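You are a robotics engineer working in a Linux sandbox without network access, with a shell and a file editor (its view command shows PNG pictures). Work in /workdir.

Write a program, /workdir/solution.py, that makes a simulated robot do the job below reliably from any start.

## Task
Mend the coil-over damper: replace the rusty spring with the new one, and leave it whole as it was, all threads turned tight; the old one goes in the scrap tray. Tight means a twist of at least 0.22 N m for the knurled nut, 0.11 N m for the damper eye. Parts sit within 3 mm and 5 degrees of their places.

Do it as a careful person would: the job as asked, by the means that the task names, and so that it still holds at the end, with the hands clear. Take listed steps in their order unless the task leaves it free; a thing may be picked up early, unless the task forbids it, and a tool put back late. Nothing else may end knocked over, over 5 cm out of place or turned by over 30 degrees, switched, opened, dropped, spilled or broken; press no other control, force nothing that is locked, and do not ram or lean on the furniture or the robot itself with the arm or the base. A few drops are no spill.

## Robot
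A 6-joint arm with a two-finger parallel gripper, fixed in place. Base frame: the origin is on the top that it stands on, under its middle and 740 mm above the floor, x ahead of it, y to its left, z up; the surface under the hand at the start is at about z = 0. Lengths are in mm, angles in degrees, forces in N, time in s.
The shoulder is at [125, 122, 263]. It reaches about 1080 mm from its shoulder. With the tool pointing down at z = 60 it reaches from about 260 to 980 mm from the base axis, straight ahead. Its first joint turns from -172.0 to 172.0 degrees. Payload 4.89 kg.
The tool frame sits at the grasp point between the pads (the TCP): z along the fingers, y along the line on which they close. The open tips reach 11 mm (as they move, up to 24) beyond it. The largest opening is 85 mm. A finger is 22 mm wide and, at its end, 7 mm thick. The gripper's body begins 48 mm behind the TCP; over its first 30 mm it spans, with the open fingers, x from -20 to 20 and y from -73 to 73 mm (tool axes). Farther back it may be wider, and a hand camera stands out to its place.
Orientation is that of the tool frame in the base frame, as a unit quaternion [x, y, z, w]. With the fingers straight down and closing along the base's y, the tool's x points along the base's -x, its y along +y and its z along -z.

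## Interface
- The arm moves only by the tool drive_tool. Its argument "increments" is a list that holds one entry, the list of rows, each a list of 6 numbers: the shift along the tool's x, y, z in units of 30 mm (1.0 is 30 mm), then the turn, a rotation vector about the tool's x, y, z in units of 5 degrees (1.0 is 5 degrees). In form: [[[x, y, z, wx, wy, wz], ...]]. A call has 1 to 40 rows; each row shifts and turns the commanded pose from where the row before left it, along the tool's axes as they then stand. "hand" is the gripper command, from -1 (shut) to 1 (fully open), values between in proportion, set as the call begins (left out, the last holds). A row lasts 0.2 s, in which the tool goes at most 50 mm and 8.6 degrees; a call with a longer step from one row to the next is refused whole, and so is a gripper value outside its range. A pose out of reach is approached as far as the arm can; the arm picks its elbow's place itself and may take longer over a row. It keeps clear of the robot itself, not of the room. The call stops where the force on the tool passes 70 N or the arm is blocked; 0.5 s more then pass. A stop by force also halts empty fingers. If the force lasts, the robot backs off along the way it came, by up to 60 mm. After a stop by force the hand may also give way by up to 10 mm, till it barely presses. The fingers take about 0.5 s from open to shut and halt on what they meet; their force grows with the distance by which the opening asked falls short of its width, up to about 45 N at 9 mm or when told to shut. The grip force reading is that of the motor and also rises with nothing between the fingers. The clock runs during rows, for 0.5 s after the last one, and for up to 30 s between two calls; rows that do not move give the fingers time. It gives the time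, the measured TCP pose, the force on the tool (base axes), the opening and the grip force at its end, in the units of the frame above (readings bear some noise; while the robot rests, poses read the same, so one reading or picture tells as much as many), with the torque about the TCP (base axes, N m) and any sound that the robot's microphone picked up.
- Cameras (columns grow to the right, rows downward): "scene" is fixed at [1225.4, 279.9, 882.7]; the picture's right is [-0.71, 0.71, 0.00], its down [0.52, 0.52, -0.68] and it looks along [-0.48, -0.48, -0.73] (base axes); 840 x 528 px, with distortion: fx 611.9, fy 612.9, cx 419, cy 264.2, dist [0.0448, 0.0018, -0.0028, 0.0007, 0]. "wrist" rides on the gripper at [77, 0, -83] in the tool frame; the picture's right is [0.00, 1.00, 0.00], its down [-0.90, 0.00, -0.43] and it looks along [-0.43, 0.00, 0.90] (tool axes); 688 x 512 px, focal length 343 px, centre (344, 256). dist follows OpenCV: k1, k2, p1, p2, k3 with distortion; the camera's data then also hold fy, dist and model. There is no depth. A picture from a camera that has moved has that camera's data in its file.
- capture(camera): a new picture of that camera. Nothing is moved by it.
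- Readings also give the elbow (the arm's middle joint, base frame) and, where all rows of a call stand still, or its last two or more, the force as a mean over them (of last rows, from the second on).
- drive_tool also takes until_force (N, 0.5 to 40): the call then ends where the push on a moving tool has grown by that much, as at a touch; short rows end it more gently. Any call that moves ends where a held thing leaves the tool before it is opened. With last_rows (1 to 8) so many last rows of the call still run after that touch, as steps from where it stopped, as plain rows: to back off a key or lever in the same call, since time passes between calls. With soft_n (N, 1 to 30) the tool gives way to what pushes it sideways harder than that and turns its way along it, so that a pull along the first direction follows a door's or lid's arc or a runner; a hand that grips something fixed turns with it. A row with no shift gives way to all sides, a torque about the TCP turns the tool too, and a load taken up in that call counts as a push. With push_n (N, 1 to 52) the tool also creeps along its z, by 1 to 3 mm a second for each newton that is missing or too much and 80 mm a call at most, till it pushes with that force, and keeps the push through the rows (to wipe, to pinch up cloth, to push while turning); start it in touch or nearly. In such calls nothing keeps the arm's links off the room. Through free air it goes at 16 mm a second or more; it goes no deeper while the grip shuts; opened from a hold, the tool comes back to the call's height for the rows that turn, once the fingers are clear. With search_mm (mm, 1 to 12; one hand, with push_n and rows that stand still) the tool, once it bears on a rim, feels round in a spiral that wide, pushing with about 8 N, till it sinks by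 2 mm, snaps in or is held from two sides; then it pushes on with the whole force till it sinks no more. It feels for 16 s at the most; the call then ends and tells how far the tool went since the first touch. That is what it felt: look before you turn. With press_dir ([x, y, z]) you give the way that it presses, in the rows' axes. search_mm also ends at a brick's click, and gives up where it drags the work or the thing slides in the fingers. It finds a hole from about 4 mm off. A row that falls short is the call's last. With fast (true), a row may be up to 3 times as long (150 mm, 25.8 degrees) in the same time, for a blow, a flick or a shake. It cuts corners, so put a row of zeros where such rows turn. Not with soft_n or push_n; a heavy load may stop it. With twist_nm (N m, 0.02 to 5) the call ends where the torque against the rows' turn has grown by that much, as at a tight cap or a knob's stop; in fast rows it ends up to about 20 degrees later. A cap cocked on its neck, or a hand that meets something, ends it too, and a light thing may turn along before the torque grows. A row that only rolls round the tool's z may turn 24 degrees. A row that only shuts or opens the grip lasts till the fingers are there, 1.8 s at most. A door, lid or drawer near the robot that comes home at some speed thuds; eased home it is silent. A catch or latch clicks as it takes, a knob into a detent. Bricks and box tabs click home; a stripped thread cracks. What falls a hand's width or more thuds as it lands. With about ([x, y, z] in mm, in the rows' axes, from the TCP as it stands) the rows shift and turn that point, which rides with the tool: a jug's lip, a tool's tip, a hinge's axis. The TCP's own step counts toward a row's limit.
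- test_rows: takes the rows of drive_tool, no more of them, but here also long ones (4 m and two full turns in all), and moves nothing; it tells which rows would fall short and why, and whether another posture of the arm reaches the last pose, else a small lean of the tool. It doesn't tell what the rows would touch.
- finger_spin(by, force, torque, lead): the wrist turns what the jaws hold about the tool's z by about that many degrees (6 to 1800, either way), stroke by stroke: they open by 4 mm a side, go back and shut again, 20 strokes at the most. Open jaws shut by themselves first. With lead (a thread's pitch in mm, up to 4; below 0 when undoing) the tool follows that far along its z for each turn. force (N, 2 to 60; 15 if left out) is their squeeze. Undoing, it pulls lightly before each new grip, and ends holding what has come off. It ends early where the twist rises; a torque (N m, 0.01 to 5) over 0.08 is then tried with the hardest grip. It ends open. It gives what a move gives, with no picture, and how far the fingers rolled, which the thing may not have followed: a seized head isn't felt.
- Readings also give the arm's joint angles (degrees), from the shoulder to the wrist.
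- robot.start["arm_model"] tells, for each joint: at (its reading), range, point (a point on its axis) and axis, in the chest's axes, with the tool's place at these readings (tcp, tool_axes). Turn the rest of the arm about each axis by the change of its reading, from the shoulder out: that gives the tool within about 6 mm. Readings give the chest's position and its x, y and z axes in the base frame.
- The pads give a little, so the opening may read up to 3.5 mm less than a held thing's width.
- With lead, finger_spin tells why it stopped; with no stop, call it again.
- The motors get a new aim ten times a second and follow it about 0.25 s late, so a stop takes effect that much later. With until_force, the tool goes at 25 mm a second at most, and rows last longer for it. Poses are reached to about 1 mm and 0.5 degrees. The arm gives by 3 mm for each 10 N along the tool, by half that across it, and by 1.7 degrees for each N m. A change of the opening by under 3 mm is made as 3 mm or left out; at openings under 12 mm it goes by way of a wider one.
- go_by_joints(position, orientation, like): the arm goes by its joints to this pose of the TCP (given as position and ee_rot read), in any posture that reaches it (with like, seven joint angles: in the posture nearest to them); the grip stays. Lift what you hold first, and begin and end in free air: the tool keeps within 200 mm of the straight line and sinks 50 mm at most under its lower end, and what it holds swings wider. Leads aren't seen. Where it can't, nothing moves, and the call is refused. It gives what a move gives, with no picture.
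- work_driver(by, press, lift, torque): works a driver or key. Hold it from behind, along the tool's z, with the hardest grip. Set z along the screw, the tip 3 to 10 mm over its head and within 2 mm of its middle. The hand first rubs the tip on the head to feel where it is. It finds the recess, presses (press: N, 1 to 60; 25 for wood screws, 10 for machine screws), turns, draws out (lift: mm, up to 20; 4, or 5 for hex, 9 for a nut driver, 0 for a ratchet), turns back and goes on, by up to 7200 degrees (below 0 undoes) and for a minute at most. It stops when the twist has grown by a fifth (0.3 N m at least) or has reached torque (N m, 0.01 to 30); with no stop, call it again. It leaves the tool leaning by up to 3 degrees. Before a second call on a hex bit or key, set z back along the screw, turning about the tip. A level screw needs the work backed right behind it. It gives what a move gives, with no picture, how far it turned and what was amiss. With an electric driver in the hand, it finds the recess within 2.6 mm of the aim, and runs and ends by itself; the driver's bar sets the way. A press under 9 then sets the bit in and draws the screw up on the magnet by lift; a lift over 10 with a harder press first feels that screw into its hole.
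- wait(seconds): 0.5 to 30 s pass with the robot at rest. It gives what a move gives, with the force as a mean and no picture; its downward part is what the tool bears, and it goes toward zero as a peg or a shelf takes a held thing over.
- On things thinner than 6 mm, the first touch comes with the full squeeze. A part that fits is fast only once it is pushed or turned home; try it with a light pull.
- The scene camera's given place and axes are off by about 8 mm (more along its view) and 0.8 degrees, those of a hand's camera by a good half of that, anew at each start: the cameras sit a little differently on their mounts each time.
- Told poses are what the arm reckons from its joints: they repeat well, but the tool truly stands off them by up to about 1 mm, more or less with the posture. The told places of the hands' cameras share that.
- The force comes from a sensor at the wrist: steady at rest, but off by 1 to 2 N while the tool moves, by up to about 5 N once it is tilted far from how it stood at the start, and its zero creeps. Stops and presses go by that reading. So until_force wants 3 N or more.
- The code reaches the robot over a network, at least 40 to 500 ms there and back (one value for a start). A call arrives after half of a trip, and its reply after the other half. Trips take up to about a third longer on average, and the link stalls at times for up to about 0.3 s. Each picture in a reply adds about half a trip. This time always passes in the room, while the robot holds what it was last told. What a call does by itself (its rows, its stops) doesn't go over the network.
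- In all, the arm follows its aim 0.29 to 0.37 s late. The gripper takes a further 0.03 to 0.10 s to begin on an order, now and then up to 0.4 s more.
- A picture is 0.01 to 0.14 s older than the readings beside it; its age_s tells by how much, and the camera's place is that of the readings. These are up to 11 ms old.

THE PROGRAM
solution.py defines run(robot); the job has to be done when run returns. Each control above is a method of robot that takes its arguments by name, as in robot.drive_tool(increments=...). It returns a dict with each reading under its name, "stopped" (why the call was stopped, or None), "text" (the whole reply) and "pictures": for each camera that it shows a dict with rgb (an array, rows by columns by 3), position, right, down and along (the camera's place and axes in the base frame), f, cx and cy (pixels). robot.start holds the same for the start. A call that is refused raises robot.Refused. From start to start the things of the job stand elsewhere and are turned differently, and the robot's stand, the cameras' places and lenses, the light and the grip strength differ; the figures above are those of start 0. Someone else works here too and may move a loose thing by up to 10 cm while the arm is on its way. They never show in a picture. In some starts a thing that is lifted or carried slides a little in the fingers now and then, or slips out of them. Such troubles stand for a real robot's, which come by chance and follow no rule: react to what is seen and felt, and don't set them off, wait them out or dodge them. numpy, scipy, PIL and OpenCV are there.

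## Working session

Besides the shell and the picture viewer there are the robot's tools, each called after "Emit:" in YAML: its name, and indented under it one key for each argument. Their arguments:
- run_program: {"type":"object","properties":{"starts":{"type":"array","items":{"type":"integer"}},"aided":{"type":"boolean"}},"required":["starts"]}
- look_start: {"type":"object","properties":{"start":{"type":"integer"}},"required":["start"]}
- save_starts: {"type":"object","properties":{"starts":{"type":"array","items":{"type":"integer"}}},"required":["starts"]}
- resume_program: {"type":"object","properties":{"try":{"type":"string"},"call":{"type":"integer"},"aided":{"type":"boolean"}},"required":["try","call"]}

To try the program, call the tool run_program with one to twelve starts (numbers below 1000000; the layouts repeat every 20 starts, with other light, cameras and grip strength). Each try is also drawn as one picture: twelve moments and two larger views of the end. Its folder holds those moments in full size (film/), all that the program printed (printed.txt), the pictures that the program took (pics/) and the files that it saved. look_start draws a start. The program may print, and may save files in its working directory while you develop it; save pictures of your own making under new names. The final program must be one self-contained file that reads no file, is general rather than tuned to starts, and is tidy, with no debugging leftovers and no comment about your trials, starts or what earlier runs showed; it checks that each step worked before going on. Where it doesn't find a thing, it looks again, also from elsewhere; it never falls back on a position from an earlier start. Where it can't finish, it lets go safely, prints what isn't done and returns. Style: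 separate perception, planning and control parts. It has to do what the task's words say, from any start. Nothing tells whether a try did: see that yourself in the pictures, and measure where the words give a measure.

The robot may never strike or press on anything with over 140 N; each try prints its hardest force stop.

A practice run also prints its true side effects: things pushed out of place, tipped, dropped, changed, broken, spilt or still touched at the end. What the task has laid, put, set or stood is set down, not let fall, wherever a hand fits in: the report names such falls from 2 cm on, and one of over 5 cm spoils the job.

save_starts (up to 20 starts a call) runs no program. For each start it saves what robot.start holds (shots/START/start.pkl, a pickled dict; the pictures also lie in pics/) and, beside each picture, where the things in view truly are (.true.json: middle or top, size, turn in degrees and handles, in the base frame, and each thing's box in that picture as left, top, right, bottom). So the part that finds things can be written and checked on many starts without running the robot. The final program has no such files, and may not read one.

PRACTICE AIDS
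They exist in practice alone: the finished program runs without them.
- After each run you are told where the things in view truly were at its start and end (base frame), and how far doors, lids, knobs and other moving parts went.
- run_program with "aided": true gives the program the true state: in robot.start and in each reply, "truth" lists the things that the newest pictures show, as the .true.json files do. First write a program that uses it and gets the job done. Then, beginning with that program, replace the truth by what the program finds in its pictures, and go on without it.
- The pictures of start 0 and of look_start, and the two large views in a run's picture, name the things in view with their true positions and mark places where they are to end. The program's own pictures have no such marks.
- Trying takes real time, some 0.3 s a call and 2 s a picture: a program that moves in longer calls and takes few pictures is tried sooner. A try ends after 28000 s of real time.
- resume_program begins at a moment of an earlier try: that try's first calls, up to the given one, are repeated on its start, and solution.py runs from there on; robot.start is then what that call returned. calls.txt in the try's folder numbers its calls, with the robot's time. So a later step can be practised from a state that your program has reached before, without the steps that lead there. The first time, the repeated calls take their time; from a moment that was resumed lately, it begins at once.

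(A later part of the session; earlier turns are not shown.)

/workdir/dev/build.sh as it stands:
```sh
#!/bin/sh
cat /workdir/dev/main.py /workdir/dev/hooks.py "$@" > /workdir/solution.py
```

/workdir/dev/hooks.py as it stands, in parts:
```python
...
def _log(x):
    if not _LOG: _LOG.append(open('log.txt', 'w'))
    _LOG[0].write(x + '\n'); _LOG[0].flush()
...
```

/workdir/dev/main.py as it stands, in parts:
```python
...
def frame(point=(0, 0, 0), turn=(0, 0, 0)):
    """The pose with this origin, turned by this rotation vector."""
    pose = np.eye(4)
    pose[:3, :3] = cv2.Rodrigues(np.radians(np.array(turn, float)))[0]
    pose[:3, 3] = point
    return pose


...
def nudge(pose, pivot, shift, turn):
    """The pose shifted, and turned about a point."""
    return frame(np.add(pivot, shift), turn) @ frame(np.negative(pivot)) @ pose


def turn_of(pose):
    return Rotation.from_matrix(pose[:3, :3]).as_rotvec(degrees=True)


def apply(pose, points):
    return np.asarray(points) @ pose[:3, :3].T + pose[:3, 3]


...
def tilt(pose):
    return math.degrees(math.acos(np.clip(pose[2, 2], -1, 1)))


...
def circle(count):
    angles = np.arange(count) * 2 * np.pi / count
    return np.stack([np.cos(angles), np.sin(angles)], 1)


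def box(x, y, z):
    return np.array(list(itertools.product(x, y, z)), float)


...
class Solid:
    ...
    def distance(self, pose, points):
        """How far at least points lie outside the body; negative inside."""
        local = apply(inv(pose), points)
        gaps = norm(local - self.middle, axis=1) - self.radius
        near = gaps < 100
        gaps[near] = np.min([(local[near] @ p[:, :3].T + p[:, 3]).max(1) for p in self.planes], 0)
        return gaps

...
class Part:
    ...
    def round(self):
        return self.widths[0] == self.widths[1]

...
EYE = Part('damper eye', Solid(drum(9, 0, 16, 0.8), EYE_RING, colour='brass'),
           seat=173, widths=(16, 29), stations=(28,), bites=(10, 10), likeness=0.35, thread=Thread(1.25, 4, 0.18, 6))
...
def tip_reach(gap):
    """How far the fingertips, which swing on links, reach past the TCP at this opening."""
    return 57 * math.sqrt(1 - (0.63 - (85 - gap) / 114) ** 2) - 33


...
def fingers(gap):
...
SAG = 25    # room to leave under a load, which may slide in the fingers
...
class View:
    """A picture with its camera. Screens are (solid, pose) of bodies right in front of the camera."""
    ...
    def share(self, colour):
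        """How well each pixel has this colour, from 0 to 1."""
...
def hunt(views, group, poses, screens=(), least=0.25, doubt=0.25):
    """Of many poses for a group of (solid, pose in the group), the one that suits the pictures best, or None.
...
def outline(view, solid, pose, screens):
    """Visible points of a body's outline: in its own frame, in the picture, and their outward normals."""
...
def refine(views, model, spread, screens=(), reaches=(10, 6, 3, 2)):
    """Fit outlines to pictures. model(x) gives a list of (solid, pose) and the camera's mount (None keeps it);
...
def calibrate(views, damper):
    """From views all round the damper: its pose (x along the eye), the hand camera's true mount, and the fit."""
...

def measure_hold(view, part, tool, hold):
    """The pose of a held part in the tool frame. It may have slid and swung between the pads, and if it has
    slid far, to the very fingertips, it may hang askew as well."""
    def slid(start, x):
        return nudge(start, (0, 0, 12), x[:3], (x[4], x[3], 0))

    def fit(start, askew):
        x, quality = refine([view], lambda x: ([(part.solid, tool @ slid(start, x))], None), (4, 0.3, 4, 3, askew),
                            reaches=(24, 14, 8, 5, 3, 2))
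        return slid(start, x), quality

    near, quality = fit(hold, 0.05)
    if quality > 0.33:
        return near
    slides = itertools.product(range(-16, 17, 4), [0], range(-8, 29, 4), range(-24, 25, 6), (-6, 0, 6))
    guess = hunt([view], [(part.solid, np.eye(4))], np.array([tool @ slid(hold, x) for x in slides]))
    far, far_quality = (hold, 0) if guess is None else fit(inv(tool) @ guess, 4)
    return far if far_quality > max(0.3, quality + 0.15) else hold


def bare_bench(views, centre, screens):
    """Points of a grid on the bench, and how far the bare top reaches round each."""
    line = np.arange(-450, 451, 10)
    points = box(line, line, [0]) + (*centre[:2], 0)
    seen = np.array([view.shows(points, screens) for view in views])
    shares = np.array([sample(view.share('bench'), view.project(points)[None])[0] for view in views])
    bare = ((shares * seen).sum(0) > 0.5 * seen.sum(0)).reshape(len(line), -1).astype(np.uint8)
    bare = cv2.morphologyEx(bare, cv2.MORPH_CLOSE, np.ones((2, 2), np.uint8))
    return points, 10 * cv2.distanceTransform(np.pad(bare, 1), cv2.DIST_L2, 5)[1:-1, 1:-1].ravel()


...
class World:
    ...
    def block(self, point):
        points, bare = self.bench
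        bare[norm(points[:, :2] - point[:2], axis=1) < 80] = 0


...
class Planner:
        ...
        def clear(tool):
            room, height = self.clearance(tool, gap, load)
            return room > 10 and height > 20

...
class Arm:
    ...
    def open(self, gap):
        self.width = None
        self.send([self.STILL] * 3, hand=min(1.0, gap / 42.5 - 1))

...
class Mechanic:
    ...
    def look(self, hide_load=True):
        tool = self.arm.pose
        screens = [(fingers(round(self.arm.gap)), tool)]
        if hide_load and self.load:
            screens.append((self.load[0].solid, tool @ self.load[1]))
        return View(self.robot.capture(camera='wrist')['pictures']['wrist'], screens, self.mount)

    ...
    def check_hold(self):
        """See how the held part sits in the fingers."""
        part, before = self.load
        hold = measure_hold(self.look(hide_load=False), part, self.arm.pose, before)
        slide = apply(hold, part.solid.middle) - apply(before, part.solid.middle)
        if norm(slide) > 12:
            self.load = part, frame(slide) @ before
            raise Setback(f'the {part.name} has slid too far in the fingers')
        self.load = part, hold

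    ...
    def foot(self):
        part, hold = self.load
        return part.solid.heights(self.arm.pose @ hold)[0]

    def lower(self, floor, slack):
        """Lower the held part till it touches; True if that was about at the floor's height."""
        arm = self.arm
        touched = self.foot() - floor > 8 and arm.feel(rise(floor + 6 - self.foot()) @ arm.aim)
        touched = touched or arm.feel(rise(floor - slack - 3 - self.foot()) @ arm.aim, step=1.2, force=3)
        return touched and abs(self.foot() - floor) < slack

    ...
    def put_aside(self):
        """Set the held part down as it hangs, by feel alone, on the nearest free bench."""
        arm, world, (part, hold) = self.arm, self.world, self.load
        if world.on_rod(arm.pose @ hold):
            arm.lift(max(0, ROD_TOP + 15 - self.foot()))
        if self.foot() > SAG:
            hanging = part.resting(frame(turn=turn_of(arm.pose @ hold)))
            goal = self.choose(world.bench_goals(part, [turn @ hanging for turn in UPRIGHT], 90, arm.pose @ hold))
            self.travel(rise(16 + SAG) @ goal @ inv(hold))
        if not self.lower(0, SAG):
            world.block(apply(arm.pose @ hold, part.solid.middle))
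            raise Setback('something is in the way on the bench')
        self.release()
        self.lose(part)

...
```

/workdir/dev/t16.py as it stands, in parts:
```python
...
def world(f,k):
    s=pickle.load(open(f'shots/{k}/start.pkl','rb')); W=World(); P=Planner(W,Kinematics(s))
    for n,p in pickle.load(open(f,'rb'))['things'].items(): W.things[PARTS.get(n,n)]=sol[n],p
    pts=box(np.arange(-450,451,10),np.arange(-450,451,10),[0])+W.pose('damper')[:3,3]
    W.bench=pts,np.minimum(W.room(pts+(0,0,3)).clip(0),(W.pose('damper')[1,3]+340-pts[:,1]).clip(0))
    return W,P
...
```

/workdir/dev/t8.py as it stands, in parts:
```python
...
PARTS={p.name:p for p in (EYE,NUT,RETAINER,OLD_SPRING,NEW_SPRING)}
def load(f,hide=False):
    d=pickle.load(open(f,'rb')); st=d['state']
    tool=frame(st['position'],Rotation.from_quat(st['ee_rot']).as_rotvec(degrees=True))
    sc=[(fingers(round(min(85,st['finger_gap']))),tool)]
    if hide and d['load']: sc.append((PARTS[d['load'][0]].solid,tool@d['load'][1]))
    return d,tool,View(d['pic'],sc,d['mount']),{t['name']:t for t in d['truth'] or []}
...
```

View /workdir/runs/028_start105/pics/101_wrist.png

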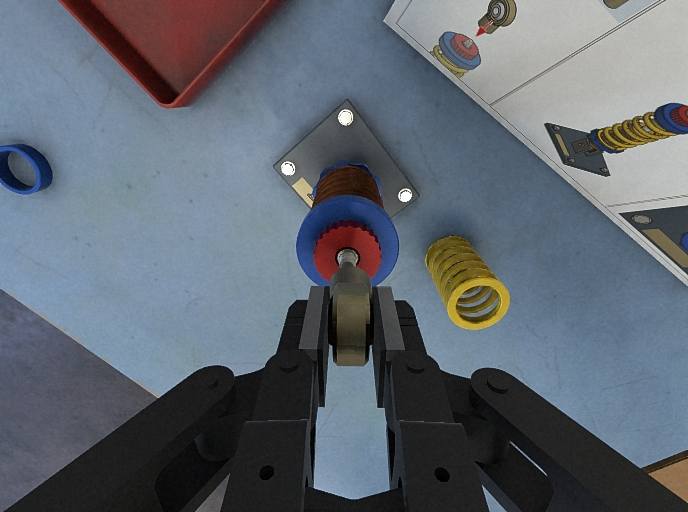

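```bash
cd /workdir && cat > dev/t22.py <<'E'
import sys,json; sys.path.insert(0,'dev')
from t8 import *
from PIL import Image
fs=sorted(glob.glob('runs/029_start105/v*.pkl'))
for f in fs:
    d,tool,v,T=load(f)
    if d['load']: break
cam=inv(tool)@v.told
pic=json.load(open('runs/028_start105/pics/101_wrist.json')); pic['rgb']=np.array(Image.open('runs/028_start105/pics/101_wrist.png').convert('RGB'))
v0=View(pic); tool2=v0.told@inv(cam)
def view_(gap=None): return View(pic,[(fingers(round(gap or d['state']['finger_gap'])),tool2)],d['mount'])
hold=d['load'][1]
if __name__=='__main__':
    print(f,d['state']['finger_gap'],tool[:3,3],tool2[:3,3].round(1),hold.round(1))
    import main
    r=main.refine
    def r2(*a,**k):
        x,q=r(*a,**k); print('   refine',x.round(1),round(q,2)); return x,q
    main.refine=r2
    for name,vv,t in (('ok',v,tool),('bad',view_(),tool2),('bad15',view_(15),tool2),('bad14',view_(14),tool2),('bad16',view_(16),tool2),('bad17',view_(17),tool2)):
        h=measure_hold(vv,EYE,t,hold); print(name,h[:3,3].round(1),tilt(t@h))
    ims=[]
    for vv,t,rgb in ((v,tool,d['pic']['rgb']),(view_(),tool2,pic['rgb'])):
        h=measure_hold(vv,EYE,t,hold)
        im=cv2.resize(rgb,None,fx=4,fy=4,interpolation=cv2.INTER_CUBIC)
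        for hh,c in ((hold,(0,255,0)),(h,(255,0,255))):
            for p in outline(vv,EYE.solid,t@hh,[])[1]: cv2.circle(im,tuple(((p+0.5)*4).astype(int)),2,c,-1)
        sh=cv2.resize((vv.share('brass')*255).astype(np.uint8),None,fx=4,fy=4)
        ims+=[im[700:1560,1150:1650],np.dstack([sh]*3)[700:1560,1150:1650]]
    Image.fromarray(np.hstack(ims)).resize((1400,602)).save('/tmp/a.png')
E
python3 dev/t22.py
```

```text
runs/029_start105/v010.pkl 16.0 [ 809.8 -155.3  238.9] [ 809.3 -156.   239. ] [[-1. -0. -0.  0.]
 [ 0.  1.  0.  0.]
 [ 0. -0. -1. 42.]
 [ 0.  0.  0.  1.]]
   refine [ 0.4  0.1  0.3  0.  -0. ] 0.54
ok [ 0.5  0.1 42.2] 0.07386545778864488
   refine [-0.   0.1  0.  -0.1 -0. ] 0.52
bad [-0.1  0.1 42. ] 0.3568695301562447
   refine [-0.   0.1  0.  -0.  -0. ] 0.54
bad15 [-0.1  0.1 42. ] 0.33999002520331867
   refine [-0.   0.1  0.  -0.1 -0. ] 0.53
bad14 [-0.   0.1 42. ] 0.34833010204711184
   refine [-0.   0.1  0.  -0.1 -0. ] 0.52
bad16 [-0.1  0.1 42. ] 0.3568695301562447
   refine [-0.   0.1  0.  -0.1 -0. ] 0.52
bad17 [-0.1  0.1 42. ] 0.36242558872954894
   refine [ 0.4  0.1  0.3  0.  -0. ] 0.54
   refine [-0.   0.1  0.  -0.1 -0. ] 0.52
```

View /tmp/a.png

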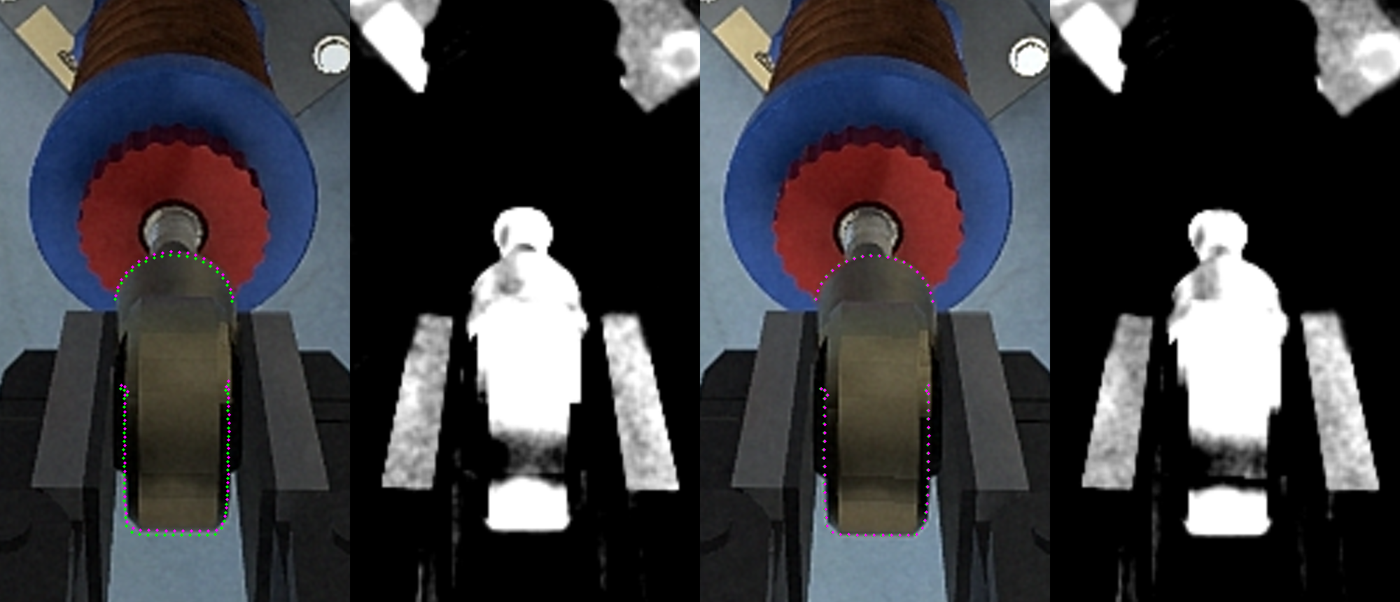

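```bash
cd /workdir && cat > dev/t23.py <<'E'
import sys,json; sys.path.insert(0,'dev')
from t22 import *
import main
def P(n):
    p=json.load(open(f'runs/028_start105/pics/{n}_wrist.json')); p['rgb']=np.array(Image.open(f'runs/028_start105/pics/{n}_wrist.png').convert('RGB')); return p
near=[]
for n in ('009','012','014','017','019','022'):
    p=P(n); t=View(p).told@inv(cam); near.append(View(p,[(fingers(85),t)])); print(n,t[:3,3].round(1))
dm,mount,q=calibrate(near[:2],frame((810,-155,0))); dm,mount,q=calibrate(near,dm)
print(q,dm[:3,3],mount[:3,3],turn_of(mount),'\n',d['mount'][:3,3],turn_of(d['mount']))
r=main.refine; LOG=[]
def r2(*a,**k):
    x,q=r(*a,**k); LOG.append((x.round(1).tolist(),round(q,2))); return x,q
main.refine=r2
rng=np.random.default_rng(0)
for i in range(40):
    m=mount@frame(rng.normal(size=3)*0.15*(i>0),rng.normal(size=3)*0.05*(i>0))
    LOG.clear(); h=measure_hold(View(pic,[(fingers(16),tool2)],m),EYE,tool2,hold)
    if i==0 or len(LOG)>1 or abs(h[2,3]-42)>2: print(i,h[:3,3].round(1),LOG)
E
python3 dev/t23.py
```

```text
009 [ 804.2 -155.6  320.2]
012 [ 804.5 -155.3  319.7]
014 [ 809.5 -155.7  215.3]
017 [ 809.4 -156.1  214.9]
019 [ 809.3 -156.1  215.6]
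022 [ 809.3 -155.7  215.1]
0.7967967967967968 [ 809.9161617  -155.46600216    0.        ] [-1.29370002  4.36464435 -1.72282224] [ 0.13038082 -0.4811606  -0.2993595 ] 
 [-1.31693114  4.29136108 -1.64410684] [ 0.11523626 -0.47982359 -0.31384545]
0 [-0.   0.1 41.9] [([0.0, 0.1, -0.1, -0.1, -0.0], 0.51)]
7 [-15.6   4.1  69. ] [([0.3, 0.1, -0.6, 0.3, -0.0], 0.3), ([-0.1, 0.0, 0.2, -1.3, -1.0], 0.55)]
8 [-19.8   5.2  66.7] [([0.1, 0.1, -0.6, 0.2, -0.0], 0.32), ([0.5, 0.0, -0.3, -0.1, -2.3], 0.55)]
11 [-19.9   5.2  66.7] [([-0.1, 0.1, -0.6, 0.2, -0.0], 0.33), ([0.3, 0.0, -0.3, -0.1, -2.2], 0.54)]
28 [-15.6   4.   69. ] [([0.3, 0.1, -0.6, 0.3, -0.0], 0.3), ([-0.1, 0.0, 0.2, -1.3, -0.9], 0.56)]
```

```bash
cd /workdir && python3 - <<'E'
p='dev/main.py'; s=open(p).read()
old=s[s.index('def measure_hold('):s.index('def bare_bench(')]
new='''def measure_hold(view, part, tool, hold, gap):
    """The pose of a held part in the tool frame. It may have slid and swung between the pads, and if it has
    slid far, to the very fingertips, it may hang askew as well."""
    def slid(start, x):
        return nudge(start, (0, 0, 12), x[:3], (x[4], x[3], 0))

    def fit(start, askew):
        x, quality = refine([view], lambda x: ([(part.solid, tool @ slid(start, x))], None), (4, 0.3, 4, 3, askew),
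                            reaches=(24, 14, 8, 5, 3, 2))
        return slid(start, x), quality

    def pinched(pose):
        return part.solid.distance(pose, box((-10, 0, 10), [0], tip_reach(gap) - np.array([0, 12, 24]))).min() < 0

    near, quality = fit(hold, 0.05)
    unmoved = norm(apply(near, part.solid.middle) - apply(hold, part.solid.middle)) < 1.5
    if quality > (0.25 if unmoved else 0.33):
        return near
    slides = itertools.product(range(-16, 17, 4), [0], range(-8, 29, 4), range(-24, 25, 6), (-6, 0, 6))
    poses = [tool @ pose for pose in (slid(hold, x) for x in slides) if pinched(pose)]
    guess = hunt([view], [(part.solid, np.eye(4))], np.array(poses)) if poses else None
    far, far_quality = (hold, 0) if guess is None else fit(inv(tool) @ guess, 4)
    return far if far_quality > max(0.3, quality + 0.15) and pinched(far) else hold


'''
s=s.replace(old,new)
old='measure_hold(self.look(hide_load=False), part, self.arm.pose, before)'; assert old in s
s=s.replace(old,'measure_hold(self.look(hide_load=False), part, self.arm.pose, before, self.arm.gap)')
old='''        if not self.lower(0, SAG):
            world.block('''
new='''        self.lower(0, 2 * SAG)
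        if self.foot() > SAG:
            world.block('''
assert old in s; s=s.replace(old,new)
open(p,'w').write(s)
E
cat > dev/t24.py <<'E'
"""old against new measure_hold on every logged hold picture"""
import sys,re; sys.path.insert(0,'dev')
from t8 import *
import main, main_v9 as old
OP={p.name:p for p in (old.EYE,old.NUT,old.RETAINER,old.OLD_SPRING,old.NEW_SPRING)}
n=0; far=0
for log in sorted(glob.glob('runs/*/log.txt')):
    if int(log[5:8])<int(sys.argv[1]): continue
    L=open(log).read().split('\n')
    for a,b in zip(L,L[1:]):
        if 'picture v' in a and 'measure_hold' in b:
            f=log[:-7]+a.split('picture ')[1].strip()+'.pkl'
            try: d,tool,v,T=load(f)
            except Exception as e: continue
            if not d['load']: continue
            part=PARTS[d['load'][0]]; hold=d['load'][1]; n+=1
            t=time.time(); h=measure_hold(v,part,tool,hold,min(85,d['state']['finger_gap'])); t=time.time()-t
            ho=old.measure_hold(v,OP[part.name],tool,hold)
            mid=lambda h:apply(tool@h,part.solid.middle)
            tr=T.get(part.name); e=lambda h:round(norm(mid(h)-tr['centre']),1) if tr else None
            if norm(mid(h)-mid(ho))>1.5 or norm(mid(h)-mid(hold))>9 or (tr and e(h)>3):
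                print(f[5:],part.name,'slide new',round(norm(mid(h)-mid(hold)),1),'old',round(norm(mid(ho)-mid(hold)),1),'err new',e(h),'old',e(ho),'before',e(hold),f'{t:.1f}s',flush=True)
print(n)
E
sed -i 's/EYE,tool2,hold)/EYE,tool2,hold,16)/' dev/t23.py && sed -i 's/range(40)/range(200)/' dev/t23.py && python3 dev/t23.py | tail -n +9; timeout 560 python3 dev/t24.py 12
```

```text
0 [-0.   0.1 41.9] [([0.0, 0.1, -0.1, -0.1, -0.0], 0.51)]
012_start7/v047.pkl spring retainer slide new 3.7 old 3.7 err new 3.8 old 3.8 before 0.8 0.0s
012_start7/v095.pkl damper eye slide new 1.3 old 1.3 err new 3.6 old 3.6 before 2.3 0.0s
013_start12/v058.pkl rusty spring slide new 1.5 old 1.5 err new 10.0 old 10.0 before 10.2 0.0s
013_start3/v041.pkl rusty spring slide new 16.7 old 16.7 err new 4.6 old 4.6 before 20.5 0.0s
015_start56/v058.pkl damper eye slide new 10.0 old 10.0 err new None old None before None 0.0s
017_start62/v052.pkl damper eye slide new 11.2 old 11.2 err new None old None before None 0.0s
018_start12/v134.pkl knurled nut slide new 1.5 old 1.5 err new 3.2 old 3.2 before 1.8 0.0s
018_start17/v067.pkl knurled nut slide new 0.5 old 0.5 err new 3.7 old 3.7 before 3.3 0.0s
018_start19/v141.pkl knurled nut slide new 3.3 old 3.3 err new 3.1 old 3.1 before 0.3 0.0s
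019_start0/v067.pkl knurled nut slide new 1.7 old 1.7 err new 3.2 old 3.2 before 1.5 0.0s
019_start12/v059.pkl knurled nut slide new 1.3 old 1.3 err new 3.6 old 3.6 before 2.2 0.0s
019_start17/v054.pkl knurled nut slide new 1.7 old 1.7 err new 4.5 old 4.5 before 2.9 0.0s
019_start17/v074.pkl knurled nut slide new 1.2 old 1.2 err new 3.4 old 3.4 before 2.3 0.0s
019_start5/v071.pkl knurled nut slide new 0.7 old 0.7 err new 3.1 old 3.1 before 2.9 0.0s
019_start8/v049.pkl knurled nut slide new 1.4 old 1.4 err new 3.1 old 3.1 before 1.8 0.0s
019_start8/v097.pkl knurled nut slide new 1.0 old 1.0 err new 3.4 old 3.4 before 2.8 0.0s
019_start8/v098.pkl knurled nut slide new 0.5 old 0.5 err new 3.4 old 3.4 before 3.0 0.0s
019_start8/v104.pkl knurled nut slide new 0.7 old 0.7 err new 3.4 old 3.4 before 2.7 0.0s
020_start10/v046.pkl knurled nut slide new 2.8 old 2.8 err new 3.4 old 3.4 before 1.3 0.0s
020_start10/v060.pkl knurled nut slide new 1.2 old 1.2 err new 4.0 old 4.0 before 2.8 0.0s
020_start12/v066.pkl knurled nut slide new 0.7 old 0.7 err new 3.6 old 3.6 before 3.7 0.0s
020_start12/v080.pkl knurled nut slide new 1.4 old 1.4 err new 4.6 old 4.6 before 3.4 0.0s
020_start12/v092.pkl knurled nut slide new 0.7 old 0.7 err new 3.7 old 3.7 before 3.1 0.0s
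020_start8/v048.pkl knurled nut slide new 0.6 old 0.6 err new 3.1 old 3.1 before 2.5 0.0s
020_start8/v055.pkl knurled nut slide new 0.6 old 0.6 err new 3.1 old 3.1 before 2.7 0.0s
021_start10/v046.pkl knurled nut slide new 3.3 old 3.3 err new 3.7 old 3.7 before 1.0 0.0s
021_start10/v060.pkl knurled nut slide new 1.7 old 1.7 err new 4.0 old 4.0 before 2.3 0.0s
021_start12/v061.pkl knurled nut slide new 1.4 old 1.4 err new 3.7 old 3.7 before 2.3 0.0s
021_start15/v065.pkl knurled nut slide new 0.0 old 23.5 err new 24.9 old 2.1 before 24.9 0.1s
021_start5/v055.pkl knurled nut slide new 1.3 old 1.3 err new 3.8 old 3.8 before 2.6 0.0s
021_start5/v063.pkl knurled nut slide new 0.8 old 0.8 err new 3.1 old 3.1 before 2.3 0.0s
021_start5/v064.pkl knurled nut slide new 0.2 old 0.2 err new 3.1 old 3.1 before 2.9 0.0s
022_start10/v054.pkl knurled nut slide new 1.4 old 1.4 err new 4.2 old 4.2 before 2.8 0.0s
022_start10/v074.pkl knurled nut slide new 1.1 old 1.1 err new 4.0 old 4.0 before 2.9 0.0s
022_start17/v054.pkl knurled nut slide new 1.3 old 1.3 err new 4.0 old 4.0 before 2.8 0.0s
022_start17/v073.pkl knurled nut slide new 3.6 old 3.6 err new 3.1 old 3.1 before 1.4 0.0s
022_start17/v074.pkl knurled nut slide new 1.0 old 1.0 err new 4.7 old 4.7 before 3.7 0.0s
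022_start5/v078.pkl damper eye slide new 9.5 old 9.5 err new 4.3 old 4.3 before 12.4 0.0s
022_start5/v079.pkl damper eye slide new 3.4 old 3.4 err new 3.8 old 3.8 before 7.0 0.0s
023_start7/v066.pkl knurled nut slide new 4.0 old 4.0 err new 3.5 old 3.5 before 0.6 0.0s
023_start7/v074.pkl knurled nut slide new 0.3 old 0.3 err new 3.2 old 3.2 before 3.0 0.0s
3445
```

```bash
cd /workdir && cat > dev/t25.py <<'E'
import sys; sys.path.insert(0,'dev')
from t8 import *
import main, main_v9 as old
OP={p.name:p for p in (old.EYE,old.NUT,old.RETAINER,old.OLD_SPRING,old.NEW_SPRING)}
r=main.refine
def r2(*a,**k):
    x,q=r(*a,**k); print('   refine',x.round(1),round(q,2)); return x,q
main.refine=r2
for f in sys.argv[1:]:
    d,tool,v,T=load('runs/'+f); part=PARTS[d['load'][0]]; hold=d['load'][1]; gap=d['state']['finger_gap']
    h=measure_hold(v,part,tool,hold,gap); ho=old.measure_hold(v,OP[part.name],tool,hold)
    pts=box((-10,0,10),[0],tip_reach(gap)-np.array([0,12,24]))
    print(f,gap,tip_reach(gap),[apply(x,part.solid.middle).round(1) for x in (hold,h,ho)],[round(tilt(tool@x)) for x in (hold,h,ho)],part.solid.distance(ho,pts).min(), T.get(part.name) and apply(inv(tool),T[part.name]['centre']).round(1))
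E
python3 dev/t25.py 021_start15/v065.pkl 013_start3/v041.pkl 017_start62/v052.pkl 015_start56/v058.pkl 022_start5/v078.pkl; grep -n -B3 -A12 "picture v065" runs/021_start15/log.txt | cut -c1-200
```

```text
   refine [ 8.4  0.   6.5  0.1 -0. ] 0.24
   refine [-4.8 -0.   8.5 -1.4  1.3] 0.64
021_start15/v065.pkl 32.8 23.149478181012512 [array([-0. ,  0. , 19.9]), array([-0. ,  0. , 19.9]), array([ 1.6, -0.5, 43.4])] [0, 0, 6] 14.186437088553713 [ 0.3  0.5 44.8]
   refine [ 5.4 -0.2 15.5  3.2  0. ] 0.49
013_start3/v041.pkl 44.9 21.74906757196875 [array([-4.8, -0. , 11.2]), array([ 0.6, -0.2, 27. ]), array([ 0.6, -0.2, 27. ])] [90, 87, 87] -22.66980660965159 [-0.8 -1.3 31.3]
   refine [ 5.5  0.  10.  -2.3  0. ] 0.39
017_start62/v052.pkl 15.6 23.98715557035638 [array([-0. ,  0. , 20.7]), array([ 5.2,  0. , 30.7]), array([ 5.2,  0. , 30.7])] [0, 2, 2] -5.872418923673514 None
   refine [ 1.9  0.   9.9 -3.4  0. ] 0.45
015_start56/v058.pkl 16.0 23.982557857646228 [array([-0. , -0. , 20.7]), array([ 1.3,  0. , 30.6]), array([ 1.3,  0. , 30.6])] [1, 3, 3] -5.862347859541474 None
   refine [ 2.3  0.   9.3 -2.5 -0. ] 0.71
022_start5/v078.pkl 16.1 23.98129868649889 [array([-0. ,  0. , 20.7]), array([ 2. ,  0. , 29.9]), array([ 2. ,  0. , 29.9])] [0, 2, 2] -5.857618515863073 [-1.  -0.6 33. ]
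520-  recheck(knurled nut) -> 0.07 [0.0s] TRUE [671.0, 24.0, 5.0] yaw 32.0 tilt 180 err [-0.0, -0.1, 0.0]
521-      #298 t=572.6 rows=4 {'hand': -1.0} p=[671.0, 23.5, 25.3] yaw=-14.9 lean=[0.2, -0.0] F=[-0.18, 0.12, 0.97] T=0.0 Z=0.014 gap=32.8 
522-      #299 t=574.3 rows=4 {} p=[671.0, 23.5, 49.8] yaw=-14.9 lean=[0.2, -0.0] F=[-0.7, -0.3, -0.1] T=-0.01 Z=0.014 gap=32.8 
523:      #300 picture v065
524-  measure_hold(knurled nut) -> <[2.1, -0.6, 48.3] yaw 90 lean [-6.0, 1.0]> [0.1s]
525-  !! check_hold: the knurled nut has slid too far in the fingers
526-  !! take: the knurled nut has slid too far in the fingers
527-  !! fit: the knurled nut has slid too far in the fingers
528-== recover () at call 300
529-      #301 t=575.4 rows=26 {'until_force': 3} p=[670.9, 23.5, 49.6] yaw=-14.9 lean=[0.2, -0.0] F=[-0.8, -0.2, -0.3] T=-0.01 Z=0.014 gap=0.0 ['stopped in row 1: the held thing left the tool; the co
530-  !! lower: the part slipped out of the fingers
531-  !! put_aside: the part slipped out of the fingers
532-  !! recover: the part slipped out of the fingers
533-== recover () at call 301
534-      #303 t=581.9 rows=3 {'hand': -0.7176470588235294} p=[670.9, 23.5, 49.6] yaw=-14.9 lean=[0.2, -0.0] F=[-0.76, -0.35, -0.09] T=-0.01 Z=0.014 gap=11.9 
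535-      #304 t=583.6 rows=4 {} p=[670.9, 23.6, 149.6] yaw=-14.9 lean=[0.2, -0.0] F=[-0.7, -0.9, -0.5] T=0.0 Z=0.014 gap=11.9 
```

```bash
cd /workdir && cat > dev/false.py <<'E'


# ---- development only: a false far slide, once for each part
_mh = measure_hold; _lied = set()
def measure_hold(view, part, tool, hold, gap):
    if part.name not in _lied:
        _lied.add(part.name); _log('  ** false hold'); return frame((-16, 4, 27)) @ hold
    return _mh(view, part, tool, hold, gap)
E
sh dev/build.sh dev/false.py && python3 -c "import ast;ast.parse(open('/workdir/solution.py').read())" && awk 'length>120' dev/main.py | wc -l
```

```text
0
```

Emit:
run_program:
  starts: [105,8,12,3]
  aided: true

```text
start 105: the program ran to its end; ended at 946 s after 435 calls; force stops 0; side effects: none; picture: runs/030_start105/film.png
truly, at the start (base frame, mm): new spring middle [680.0, -186.0, 45.0], turned 88.0 degrees; spring retainer middle [810.0, -155.0, 154.0], turned 180.0 degrees; knurled nut middle [810.0, -155.0, 167.0], turned 180.0 degrees; damper eye middle [810.0, -155.0, 194.0], turned 180.0 degrees; rusty spring middle [810.0, -155.0, 107.0], turned 180.0 degrees; scrap tray top [1030.0, -155.0, 4.0], turned 180.0 degrees
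truly, at the end (base frame, mm): new spring middle [811.0, -156.0, 107.0], turned 93.0 degrees; spring retainer middle [810.0, -156.0, 154.0], turned 166.0 degrees; knurled nut middle [810.0, -155.0, 167.0], turned -87.0 degrees; damper eye middle [810.0, -155.0, 194.0], turned -180.0 degrees; rusty spring middle [1007.0, -156.0, 49.0], turned -178.0 degrees; leaflet middle [712.0, -404.0, 133.0], turned -165.0 degrees
Setback: the damper eye has slid too far in the fingers.
Setback: the knurled nut has slid too far in the fingers.
Setback: the spring retainer has slid too far in the fingers.
Setback: the rusty spring has slid too far in the fingers.
Setback: the new spring has slid too far in the fingers.
The damper is mended and the rusty spring is scrapped.

start 8: the program ran to its end; ended at 804 s after 430 calls; force stops 0; side effects: none; picture: runs/030_start8/film.png
truly, at the start (base frame, mm): new spring middle [265.0, -485.0, 45.0], turned -49.0 degrees; spring retainer middle [463.0, -682.0, 154.0], turned 135.0 degrees; knurled nut middle [463.0, -682.0, 167.0], turned 135.0 degrees; damper eye middle [463.0, -682.0, 194.0], turned 135.0 degrees; rusty spring middle [463.0, -682.0, 107.0], turned 135.0 degrees; scrap tray top [619.0, -838.0, 4.0], turned 135.0 degrees
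truly, at the end (base frame, mm): new spring middle [462.0, -683.0, 107.0], turned -51.0 degrees; spring retainer middle [463.0, -682.0, 154.0], turned 133.0 degrees; knurled nut middle [463.0, -682.0, 167.0], turned -134.0 degrees; damper eye middle [463.0, -682.0, 194.0], turned 133.0 degrees; rusty spring middle [619.0, -837.0, 49.0], turned 164.0 degrees
Setback: the damper eye has slid too far in the fingers.
Setback: the knurled nut has slid too far in the fingers.
Setback: the spring retainer has slid too far in the fingers.
Setback: the rusty spring has slid too far in the fingers.
Setback: the new spring has slid too far in the fingers.
The damper is mended and the rusty spring is scrapped.

start 12: the program ran to its end; ended at 899 s after 439 calls; force stops 0; side effects: none; picture: runs/030_start12/film.png
truly, at the start (base frame, mm): new spring middle [790.0, -37.0, 45.0], turned 141.0 degrees; spring retainer middle [760.0, -155.0, 154.0], turned 180.0 degrees; knurled nut middle [760.0, -155.0, 167.0], turned -180.0 degrees; damper eye middle [760.0, -155.0, 194.0], turned 180.0 degrees; rusty spring middle [760.0, -155.0, 107.0], turned 180.0 degrees; scrap tray top [980.0, -155.0, 4.0], turned 180.0 degrees
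truly, at the end (base frame, mm): new spring middle [760.0, -154.0, 107.0], turned 125.0 degrees; spring retainer middle [760.0, -155.0, 154.0], turned -179.0 degrees; knurled nut middle [760.0, -155.0, 167.0], turned -66.0 degrees; damper eye middle [760.0, -155.0, 194.0], turned -179.0 degrees; rusty spring middle [983.0, -154.0, 49.0], turned 180.0 degrees; leaflet middle [638.0, -373.0, 133.0], turned 171.0 degrees
Setback: the damper eye has slid too far in the fingers.
Setback: the knurled nut has slid too far in the fingers.
Setback: the spring retainer has slid too far in the fingers.
Setback: the rusty spring has slid too far in the fingers.
Setback: the new spring has slid too far in the fingers.
The damper is mended and the rusty spring is scrapped.

start 3: the program ran to its end; ended at 1025 s after 434 calls; force stops 0; side effects: none; picture: runs/030_start3/film.png
truly, at the start (base frame, mm): new spring middle [688.0, -204.0, 45.0], turned 62.0 degrees; spring retainer middle [810.0, -205.0, 154.0], turned 180.0 degrees; knurled nut middle [810.0, -205.0, 167.0], turned -180.0 degrees; damper eye middle [810.0, -205.0, 194.0], turned 180.0 degrees; rusty spring middle [810.0, -205.0, 107.0], turned 180.0 degrees; scrap tray top [1030.0, -205.0, 4.0], turned 180.0 degrees
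truly, at the end (base frame, mm): new spring middle [811.0, -205.0, 107.0], turned 64.0 degrees; spring retainer middle [810.0, -205.0, 154.0], turned 164.0 degrees; knurled nut middle [810.0, -205.0, 167.0], turned -69.0 degrees; damper eye middle [810.0, -205.0, 194.0], turned -180.0 degrees; rusty spring middle [1032.0, -204.0, 49.0], turned -147.0 degrees
Setback: the damper eye has slid too far in the fingers.
Setback: the knurled nut has slid too far in the fingers.
Setback: the spring retainer has slid too far in the fingers.
Setback: the rusty spring has slid too far in the fingers.
Setback: the new spring has slid too far in the fingers.
The damper is mended and the rusty spring is scrapped.
```

```bash
cd /workdir && cp dev/main.py solution.py && cp dev/main.py dev/main_v10.py && python3 -c "import solution" && md5sum solution.py && diff dev/main_v9.py solution.py
```

```text
db4620691d8e09559635038019e40d4e  solution.py
546c546
< def measure_hold(view, part, tool, hold):
---
> def measure_hold(view, part, tool, hold, gap):
556a557,559
>     def pinched(pose):
>         return part.solid.distance(pose, box((-10, 0, 10), [0], tip_reach(gap) - np.array([0, 12, 24]))).min() < 0
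> 
558c561,562
<     if quality > 0.33:
---
>     unmoved = norm(apply(near, part.solid.middle) - apply(hold, part.solid.middle)) < 1.5
>     if quality > (0.25 if unmoved else 0.33):
561c565,566
<     guess = hunt([view], [(part.solid, np.eye(4))], np.array([tool @ slid(hold, x) for x in slides]))
---
>     poses = [tool @ pose for pose in (slid(hold, x) for x in slides) if pinched(pose)]
>     guess = hunt([view], [(part.solid, np.eye(4))], np.array(poses)) if poses else None
563c568
<     return far if far_quality > max(0.3, quality + 0.15) else hold
---
>     return far if far_quality > max(0.3, quality + 0.15) and pinched(far) else hold
1187c1192
<         hold = measure_hold(self.look(hide_load=False), part, self.arm.pose, before)
---
>         hold = measure_hold(self.look(hide_load=False), part, self.arm.pose, before, self.arm.gap)
1294c1299,1300
<         if not self.lower(0, SAG):
---
>         self.lower(0, 2 * SAG)
>         if self.foot() > SAG:
```

Emit:
run_program:
  starts: [115,116,117,118,119,120,121,122,123,124,125,126]
  aided: false

```text
start 115: the program ran to its end; ended at 854 s after 476 calls; force stops 0; side effects: none; picture: runs/031_start115/film.png
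truly, at the start (base frame, mm): new spring middle [890.0, -174.0, 45.0], turned 108.0 degrees; spring retainer middle [810.0, -155.0, 154.0], turned 180.0 degrees; knurled nut middle [810.0, -155.0, 167.0], turned -180.0 degrees; damper eye middle [810.0, -155.0, 194.0], turned 180.0 degrees; rusty spring middle [810.0, -155.0, 107.0], turned 180.0 degrees; scrap tray top [1030.0, -155.0, 4.0], turned 180.0 degrees
truly, at the end (base frame, mm): new spring middle [809.0, -155.0, 107.0], turned 43.0 degrees; spring retainer middle [810.0, -155.0, 154.0], turned 180.0 degrees; knurled nut middle [810.0, -155.0, 167.0], turned -76.0 degrees; damper eye middle [810.0, -155.0, 194.0], turned 178.0 degrees; rusty spring middle [1009.0, -154.0, 49.0], turned -180.0 degrees; leaflet middle [734.0, -404.0, 133.0], turned -161.0 degrees
Setback: the part slipped out of the fingers.
Setback: the part slipped out of the fingers.
Setback: the part slipped out of the fingers.
Setback: the new spring has slid too far in the fingers.
Setback: the part slipped out of the fingers.
The damper is mended and the rusty spring is scrapped.

start 116: the program ran to its end; ended at 982 s after 472 calls; force stops 0; side effects: none; picture: runs/031_start116/film.png
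truly, at the start (base frame, mm): new spring middle [722.0, -128.0, 45.0], turned -168.0 degrees; spring retainer middle [810.0, -155.0, 154.0], turned 180.0 degrees; knurled nut middle [810.0, -155.0, 167.0], turned 180.0 degrees; damper eye middle [810.0, -155.0, 194.0], turned 180.0 degrees; rusty spring middle [810.0, -155.0, 107.0], turned 180.0 degrees; scrap tray top [1030.0, -155.0, 4.0], turned 180.0 degrees
truly, at the end (base frame, mm): new spring middle [809.0, -156.0, 107.0], turned -135.0 degrees; spring retainer middle [810.0, -155.0, 154.0], turned 165.0 degrees; knurled nut middle [810.0, -155.0, 167.0], turned -66.0 degrees; damper eye middle [810.0, -155.0, 194.0], turned -178.0 degrees; rusty spring middle [1008.0, -155.0, 49.0], turned 180.0 degrees; leaflet middle [720.0, -403.0, 133.0], turned -179.0 degrees
Setback: the part slipped out of the fingers.
Setback: the part slipped out of the fingers.
The damper is mended and the rusty spring is scrapped.

start 117: the program ran to its end; ended at 724 s after 389 calls; force stops 0; side effects: none; picture: runs/031_start117/film.png
truly, at the start (base frame, mm): new spring middle [317.0, -496.0, 45.0], turned -144.0 degrees; spring retainer middle [463.0, -682.0, 154.0], turned 135.0 degrees; knurled nut middle [463.0, -682.0, 167.0], turned 135.0 degrees; damper eye middle [463.0, -682.0, 194.0], turned 135.0 degrees; rusty spring middle [463.0, -682.0, 107.0], turned 135.0 degrees; scrap tray top [619.0, -838.0, 4.0], turned 135.0 degrees
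truly, at the end (base frame, mm): new spring middle [463.0, -681.0, 107.0], turned -152.0 degrees; spring retainer middle [463.0, -682.0, 154.0], turned 120.0 degrees; knurled nut middle [463.0, -682.0, 167.0], turned -124.0 degrees; damper eye middle [463.0, -682.0, 194.0], turned 136.0 degrees; rusty spring middle [620.0, -841.0, 49.0], turned 165.0 degrees; scrap tray top [619.0, -838.0, 4.0], turned 135.0 degrees
The damper is mended and the rusty spring is scrapped.

start 118: the program ran to its end; ended at 838 s after 394 calls; force stops 0; side effects: none; picture: runs/031_start118/film.png
truly, at the start (base frame, mm): new spring middle [760.0, -32.0, 45.0], turned -16.0 degrees; spring retainer middle [810.0, -205.0, 154.0], turned 180.0 degrees; knurled nut middle [810.0, -205.0, 167.0], turned -180.0 degrees; damper eye middle [810.0, -205.0, 194.0], turned 180.0 degrees; rusty spring middle [810.0, -205.0, 107.0], turned 180.0 degrees; scrap tray top [1030.0, -205.0, 4.0], turned 180.0 degrees
truly, at the end (base frame, mm): new spring middle [809.0, -205.0, 107.0], turned -28.0 degrees; spring retainer middle [810.0, -205.0, 154.0], turned 150.0 degrees; knurled nut middle [810.0, -205.0, 167.0], turned -60.0 degrees; damper eye middle [810.0, -205.0, 194.0], turned -179.0 degrees; rusty spring middle [1006.0, -206.0, 49.0], turned -160.0 degrees; scrap tray top [1030.0, -205.0, 4.0], turned -180.0 degrees
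The damper is mended and the rusty spring is scrapped.

start 119: the program ran to its end; ended at 688 s after 393 calls; force stops 0; side effects: none; picture: runs/031_start119/film.png
truly, at the start (base frame, mm): new spring middle [814.0, -69.0, 45.0], turned -93.0 degrees; spring retainer middle [760.0, -255.0, 154.0], turned 180.0 degrees; knurled nut middle [760.0, -255.0, 167.0], turned 180.0 degrees; damper eye middle [760.0, -255.0, 194.0], turned 180.0 degrees; rusty spring middle [760.0, -255.0, 107.0], turned 180.0 degrees; scrap tray top [980.0, -255.0, 4.0], turned 180.0 degrees
truly, at the end (base frame, mm): new spring middle [760.0, -254.0, 107.0], turned -109.0 degrees; spring retainer middle [760.0, -255.0, 154.0], turned -179.0 degrees; knurled nut middle [760.0, -255.0, 167.0], turned -38.0 degrees; damper eye middle [760.0, -255.0, 194.0], turned 180.0 degrees; rusty spring middle [979.0, -254.0, 49.0], turned -179.0 degrees
The damper is mended and the rusty spring is scrapped.

start 120: the program ran to its end; ended at 771 s after 395 calls; force stops 0; side effects: none; picture: runs/031_start120/film.png
truly, at the start (base frame, mm): new spring middle [620.0, -234.0, 45.0], turned -122.0 degrees; spring retainer middle [810.0, -155.0, 154.0], turned 180.0 degrees; knurled nut middle [810.0, -155.0, 167.0], turned -180.0 degrees; damper eye middle [810.0, -155.0, 194.0], turned 180.0 degrees; rusty spring middle [810.0, -155.0, 107.0], turned 180.0 degrees; scrap tray top [1030.0, -155.0, 4.0], turned 180.0 degrees
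truly, at the end (base frame, mm): new spring middle [810.0, -155.0, 107.0], turned -122.0 degrees; spring retainer middle [810.0, -155.0, 154.0], turned 164.0 degrees; knurled nut middle [810.0, -155.0, 167.0], turned -83.0 degrees; damper eye middle [810.0, -155.0, 194.0], turned -177.0 degrees; rusty spring middle [1006.0, -154.0, 49.0], turned 180.0 degrees
The damper is mended and the rusty spring is scrapped.

start 121: the program ran to its end; ended at 693 s after 412 calls; force stops 0; side effects: none; picture: runs/031_start121/film.png
truly, at the start (base frame, mm): new spring middle [873.0, -232.0, 45.0], turned 87.0 degrees; spring retainer middle [810.0, -155.0, 154.0], turned 180.0 degrees; knurled nut middle [810.0, -155.0, 167.0], turned -180.0 degrees; damper eye middle [810.0, -155.0, 194.0], turned 180.0 degrees; rusty spring middle [810.0, -155.0, 107.0], turned 180.0 degrees; scrap tray top [1030.0, -155.0, 4.0], turned 180.0 degrees
truly, at the end (base frame, mm): new spring middle [811.0, -155.0, 107.0], turned 74.0 degrees; spring retainer middle [810.0, -155.0, 154.0], turned 164.0 degrees; knurled nut middle [810.0, -155.0, 167.0], turned -75.0 degrees; damper eye middle [810.0, -155.0, 194.0], turned 178.0 degrees; rusty spring middle [1008.0, -155.0, 49.0], turned -179.0 degrees; scrap tray top [1030.0, -155.0, 4.0], turned -180.0 degrees
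The damper is mended and the rusty spring is scrapped.

start 122: the program ran to its end; ended at 684 s after 390 calls; force stops 0; side effects: none; picture: runs/031_start122/film.png
truly, at the start (base frame, mm): new spring middle [726.0, -62.0, 45.0], turned -7.0 degrees; spring retainer middle [810.0, -155.0, 154.0], turned 180.0 degrees; knurled nut middle [810.0, -155.0, 167.0], turned -180.0 degrees; damper eye middle [810.0, -155.0, 194.0], turned 180.0 degrees; rusty spring middle [810.0, -155.0, 107.0], turned 180.0 degrees; scrap tray top [1030.0, -155.0, 4.0], turned 180.0 degrees
truly, at the end (base frame, mm): new spring middle [811.0, -155.0, 107.0], turned -20.0 degrees; spring retainer middle [810.0, -155.0, 154.0], turned -179.0 degrees; knurled nut middle [810.0, -155.0, 167.0], turned -92.0 degrees; damper eye middle [810.0, -155.0, 194.0], turned -179.0 degrees; rusty spring middle [1007.0, -154.0, 49.0], turned 180.0 degrees
The damper is mended and the rusty spring is scrapped.

start 123: the program ran to its end; ended at 976 s after 573 calls; force stops 0; side effects: none; picture: runs/031_start123/film.png
truly, at the start (base frame, mm): new spring middle [688.0, -204.0, 45.0], turned 62.0 degrees; spring retainer middle [810.0, -205.0, 154.0], turned 180.0 degrees; knurled nut middle [810.0, -205.0, 167.0], turned -180.0 degrees; damper eye middle [810.0, -205.0, 194.0], turned 180.0 degrees; rusty spring middle [810.0, -205.0, 107.0], turned 180.0 degrees; scrap tray top [1030.0, -205.0, 4.0], turned 180.0 degrees
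truly, at the end (base frame, mm): new spring middle [811.0, -206.0, 107.0], turned 62.0 degrees; spring retainer middle [810.0, -205.0, 154.0], turned -180.0 degrees; knurled nut middle [810.0, -205.0, 167.0], turned 15.0 degrees; damper eye middle [810.0, -205.0, 194.0], turned 178.0 degrees; rusty spring middle [1008.0, -206.0, 49.0], turned 179.0 degrees; scrap tray top [1030.0, -205.0, 4.0], turned -180.0 degrees
Setback: the part slipped out of the fingers.
Setback: the arm was stopped on its way.
The damper is mended and the rusty spring is scrapped.

start 124: the program ran to its end; ended at 768 s after 418 calls; force stops 0; side effects: none; picture: runs/031_start124/film.png
truly, at the start (base frame, mm): new spring middle [574.0, -364.0, 45.0], turned 57.0 degrees; spring retainer middle [760.0, -155.0, 154.0], turned 180.0 degrees; knurled nut middle [760.0, -155.0, 167.0], turned -180.0 degrees; damper eye middle [760.0, -155.0, 194.0], turned 180.0 degrees; rusty spring middle [760.0, -155.0, 107.0], turned 180.0 degrees; scrap tray top [980.0, -155.0, 4.0], turned 180.0 degrees
truly, at the end (base frame, mm): new spring middle [760.0, -154.0, 107.0], turned 61.0 degrees; spring retainer middle [760.0, -155.0, 154.0], turned 165.0 degrees; knurled nut middle [760.0, -155.0, 167.0], turned -71.0 degrees; damper eye middle [760.0, -155.0, 194.0], turned -180.0 degrees; rusty spring middle [984.0, -152.0, 49.0], turned -179.0 degrees
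Setback: the part slipped out of the fingers.
The damper is mended and the rusty spring is scrapped.

start 125: the program ran to its end; ended at 827 s after 393 calls; force stops 0; side effects: none; picture: runs/031_start125/film.png
truly, at the start (base frame, mm): new spring middle [680.0, -186.0, 45.0], turned 88.0 degrees; spring retainer middle [810.0, -155.0, 154.0], turned 180.0 degrees; knurled nut middle [810.0, -155.0, 167.0], turned 180.0 degrees; damper eye middle [810.0, -155.0, 194.0], turned 180.0 degrees; rusty spring middle [810.0, -155.0, 107.0], turned 180.0 degrees; scrap tray top [1030.0, -155.0, 4.0], turned 180.0 degrees
truly, at the end (base frame, mm): new spring middle [811.0, -156.0, 107.0], turned 89.0 degrees; spring retainer middle [810.0, -155.0, 154.0], turned 180.0 degrees; knurled nut middle [810.0, -155.0, 167.0], turned -77.0 degrees; damper eye middle [810.0, -155.0, 194.0], turned 179.0 degrees; rusty spring middle [1009.0, -154.0, 49.0], turned -180.0 degrees; leaflet middle [712.0, -404.0, 133.0], turned -165.0 degrees
The damper is mended and the rusty spring is scrapped.

start 126: the program ran to its end; ended at 790 s after 408 calls; force stops 0; side effects: none; picture: runs/031_start126/film.png
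truly, at the start (base frame, mm): new spring middle [652.0, -125.0, 45.0], turned 157.0 degrees; spring retainer middle [810.0, -155.0, 154.0], turned 180.0 degrees; knurled nut middle [810.0, -155.0, 167.0], turned 180.0 degrees; damper eye middle [810.0, -155.0, 194.0], turned 180.0 degrees; rusty spring middle [810.0, -155.0, 107.0], turned 180.0 degrees; scrap tray top [1030.0, -155.0, 4.0], turned 180.0 degrees
truly, at the end (base frame, mm): new spring middle [811.0, -156.0, 107.0], turned 154.0 degrees; spring retainer middle [810.0, -155.0, 154.0], turned -180.0 degrees; knurled nut middle [810.0, -155.0, 167.0], turned -74.0 degrees; damper eye middle [810.0, -155.0, 194.0], turned 178.0 degrees; rusty spring middle [1006.0, -155.0, 49.0], turned -180.0 degrees; scrap tray top [1030.0, -155.0, 4.0], turned 180.0 degrees
The damper is mended and the rusty spring is scrapped.
```

```bash
cd /workdir && md5sum solution.py dev/main.py runs/031_start123/solution.py && cat runs/031_start123/printed.txt && grep -c capture runs/031_start123/calls.txt && grep -n "wait" runs/031_start123/calls.txt; grep capture runs/031_start123/calls.txt | awk '{printf "%s@%s ", $1, $2}'; echo; ls runs/031_start123/film
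```

```text
db4620691d8e09559635038019e40d4e  solution.py
db4620691d8e09559635038019e40d4e  dev/main.py
db4620691d8e09559635038019e40d4e  runs/031_start123/solution.py
Setback: the part slipped out of the fingers.
Setback: the arm was stopped on its way.
The damper is mended and the rusty spring is scrapped.
66
144:144 267.2 s wait
1@0.1 3@3.7 5@6.2 7@11.2 9@16.9 11@19.5 13@23.0 15@26.5 17@30.0 78@137.0 80@142.4 82@144.3 88@152.4 142@258.8 149@274.5 151@278.5 153@283.9 156@288.9 159@292.5 162@296.5 164@300.7 166@302.6 172@310.7 175@317.1 178@322.1 181@328.5 183@332.4 191@347.9 193@352.8 195@357.6 198@362.2 201@367.3 204@370.7 206@373.9 208@375.8 210@377.1 215@387.0 216@387.2 219@393.1 222@397.8 225@401.4 227@405.6 229@407.5 236@424.5 239@429.6 242@433.2 245@436.6 247@441.0 249@442.9 255@453.1 258@458.1 261@461.8 264@465.2 267@475.8 269@477.7 331@594.1 334@599.3 337@604.3 340@607.7 343@613.2 345@615.1 429@741.9 490@842.0 493@848.7 495@850.6 572@971.3 
00_0s.png
01_30s.png
02_67s.png
03_114s.png
04_161s.png
05_227s.png
06_319s.png
07_443s.png
08_582s.png
09_719s.png
10_847s.png
11_976s.png
```

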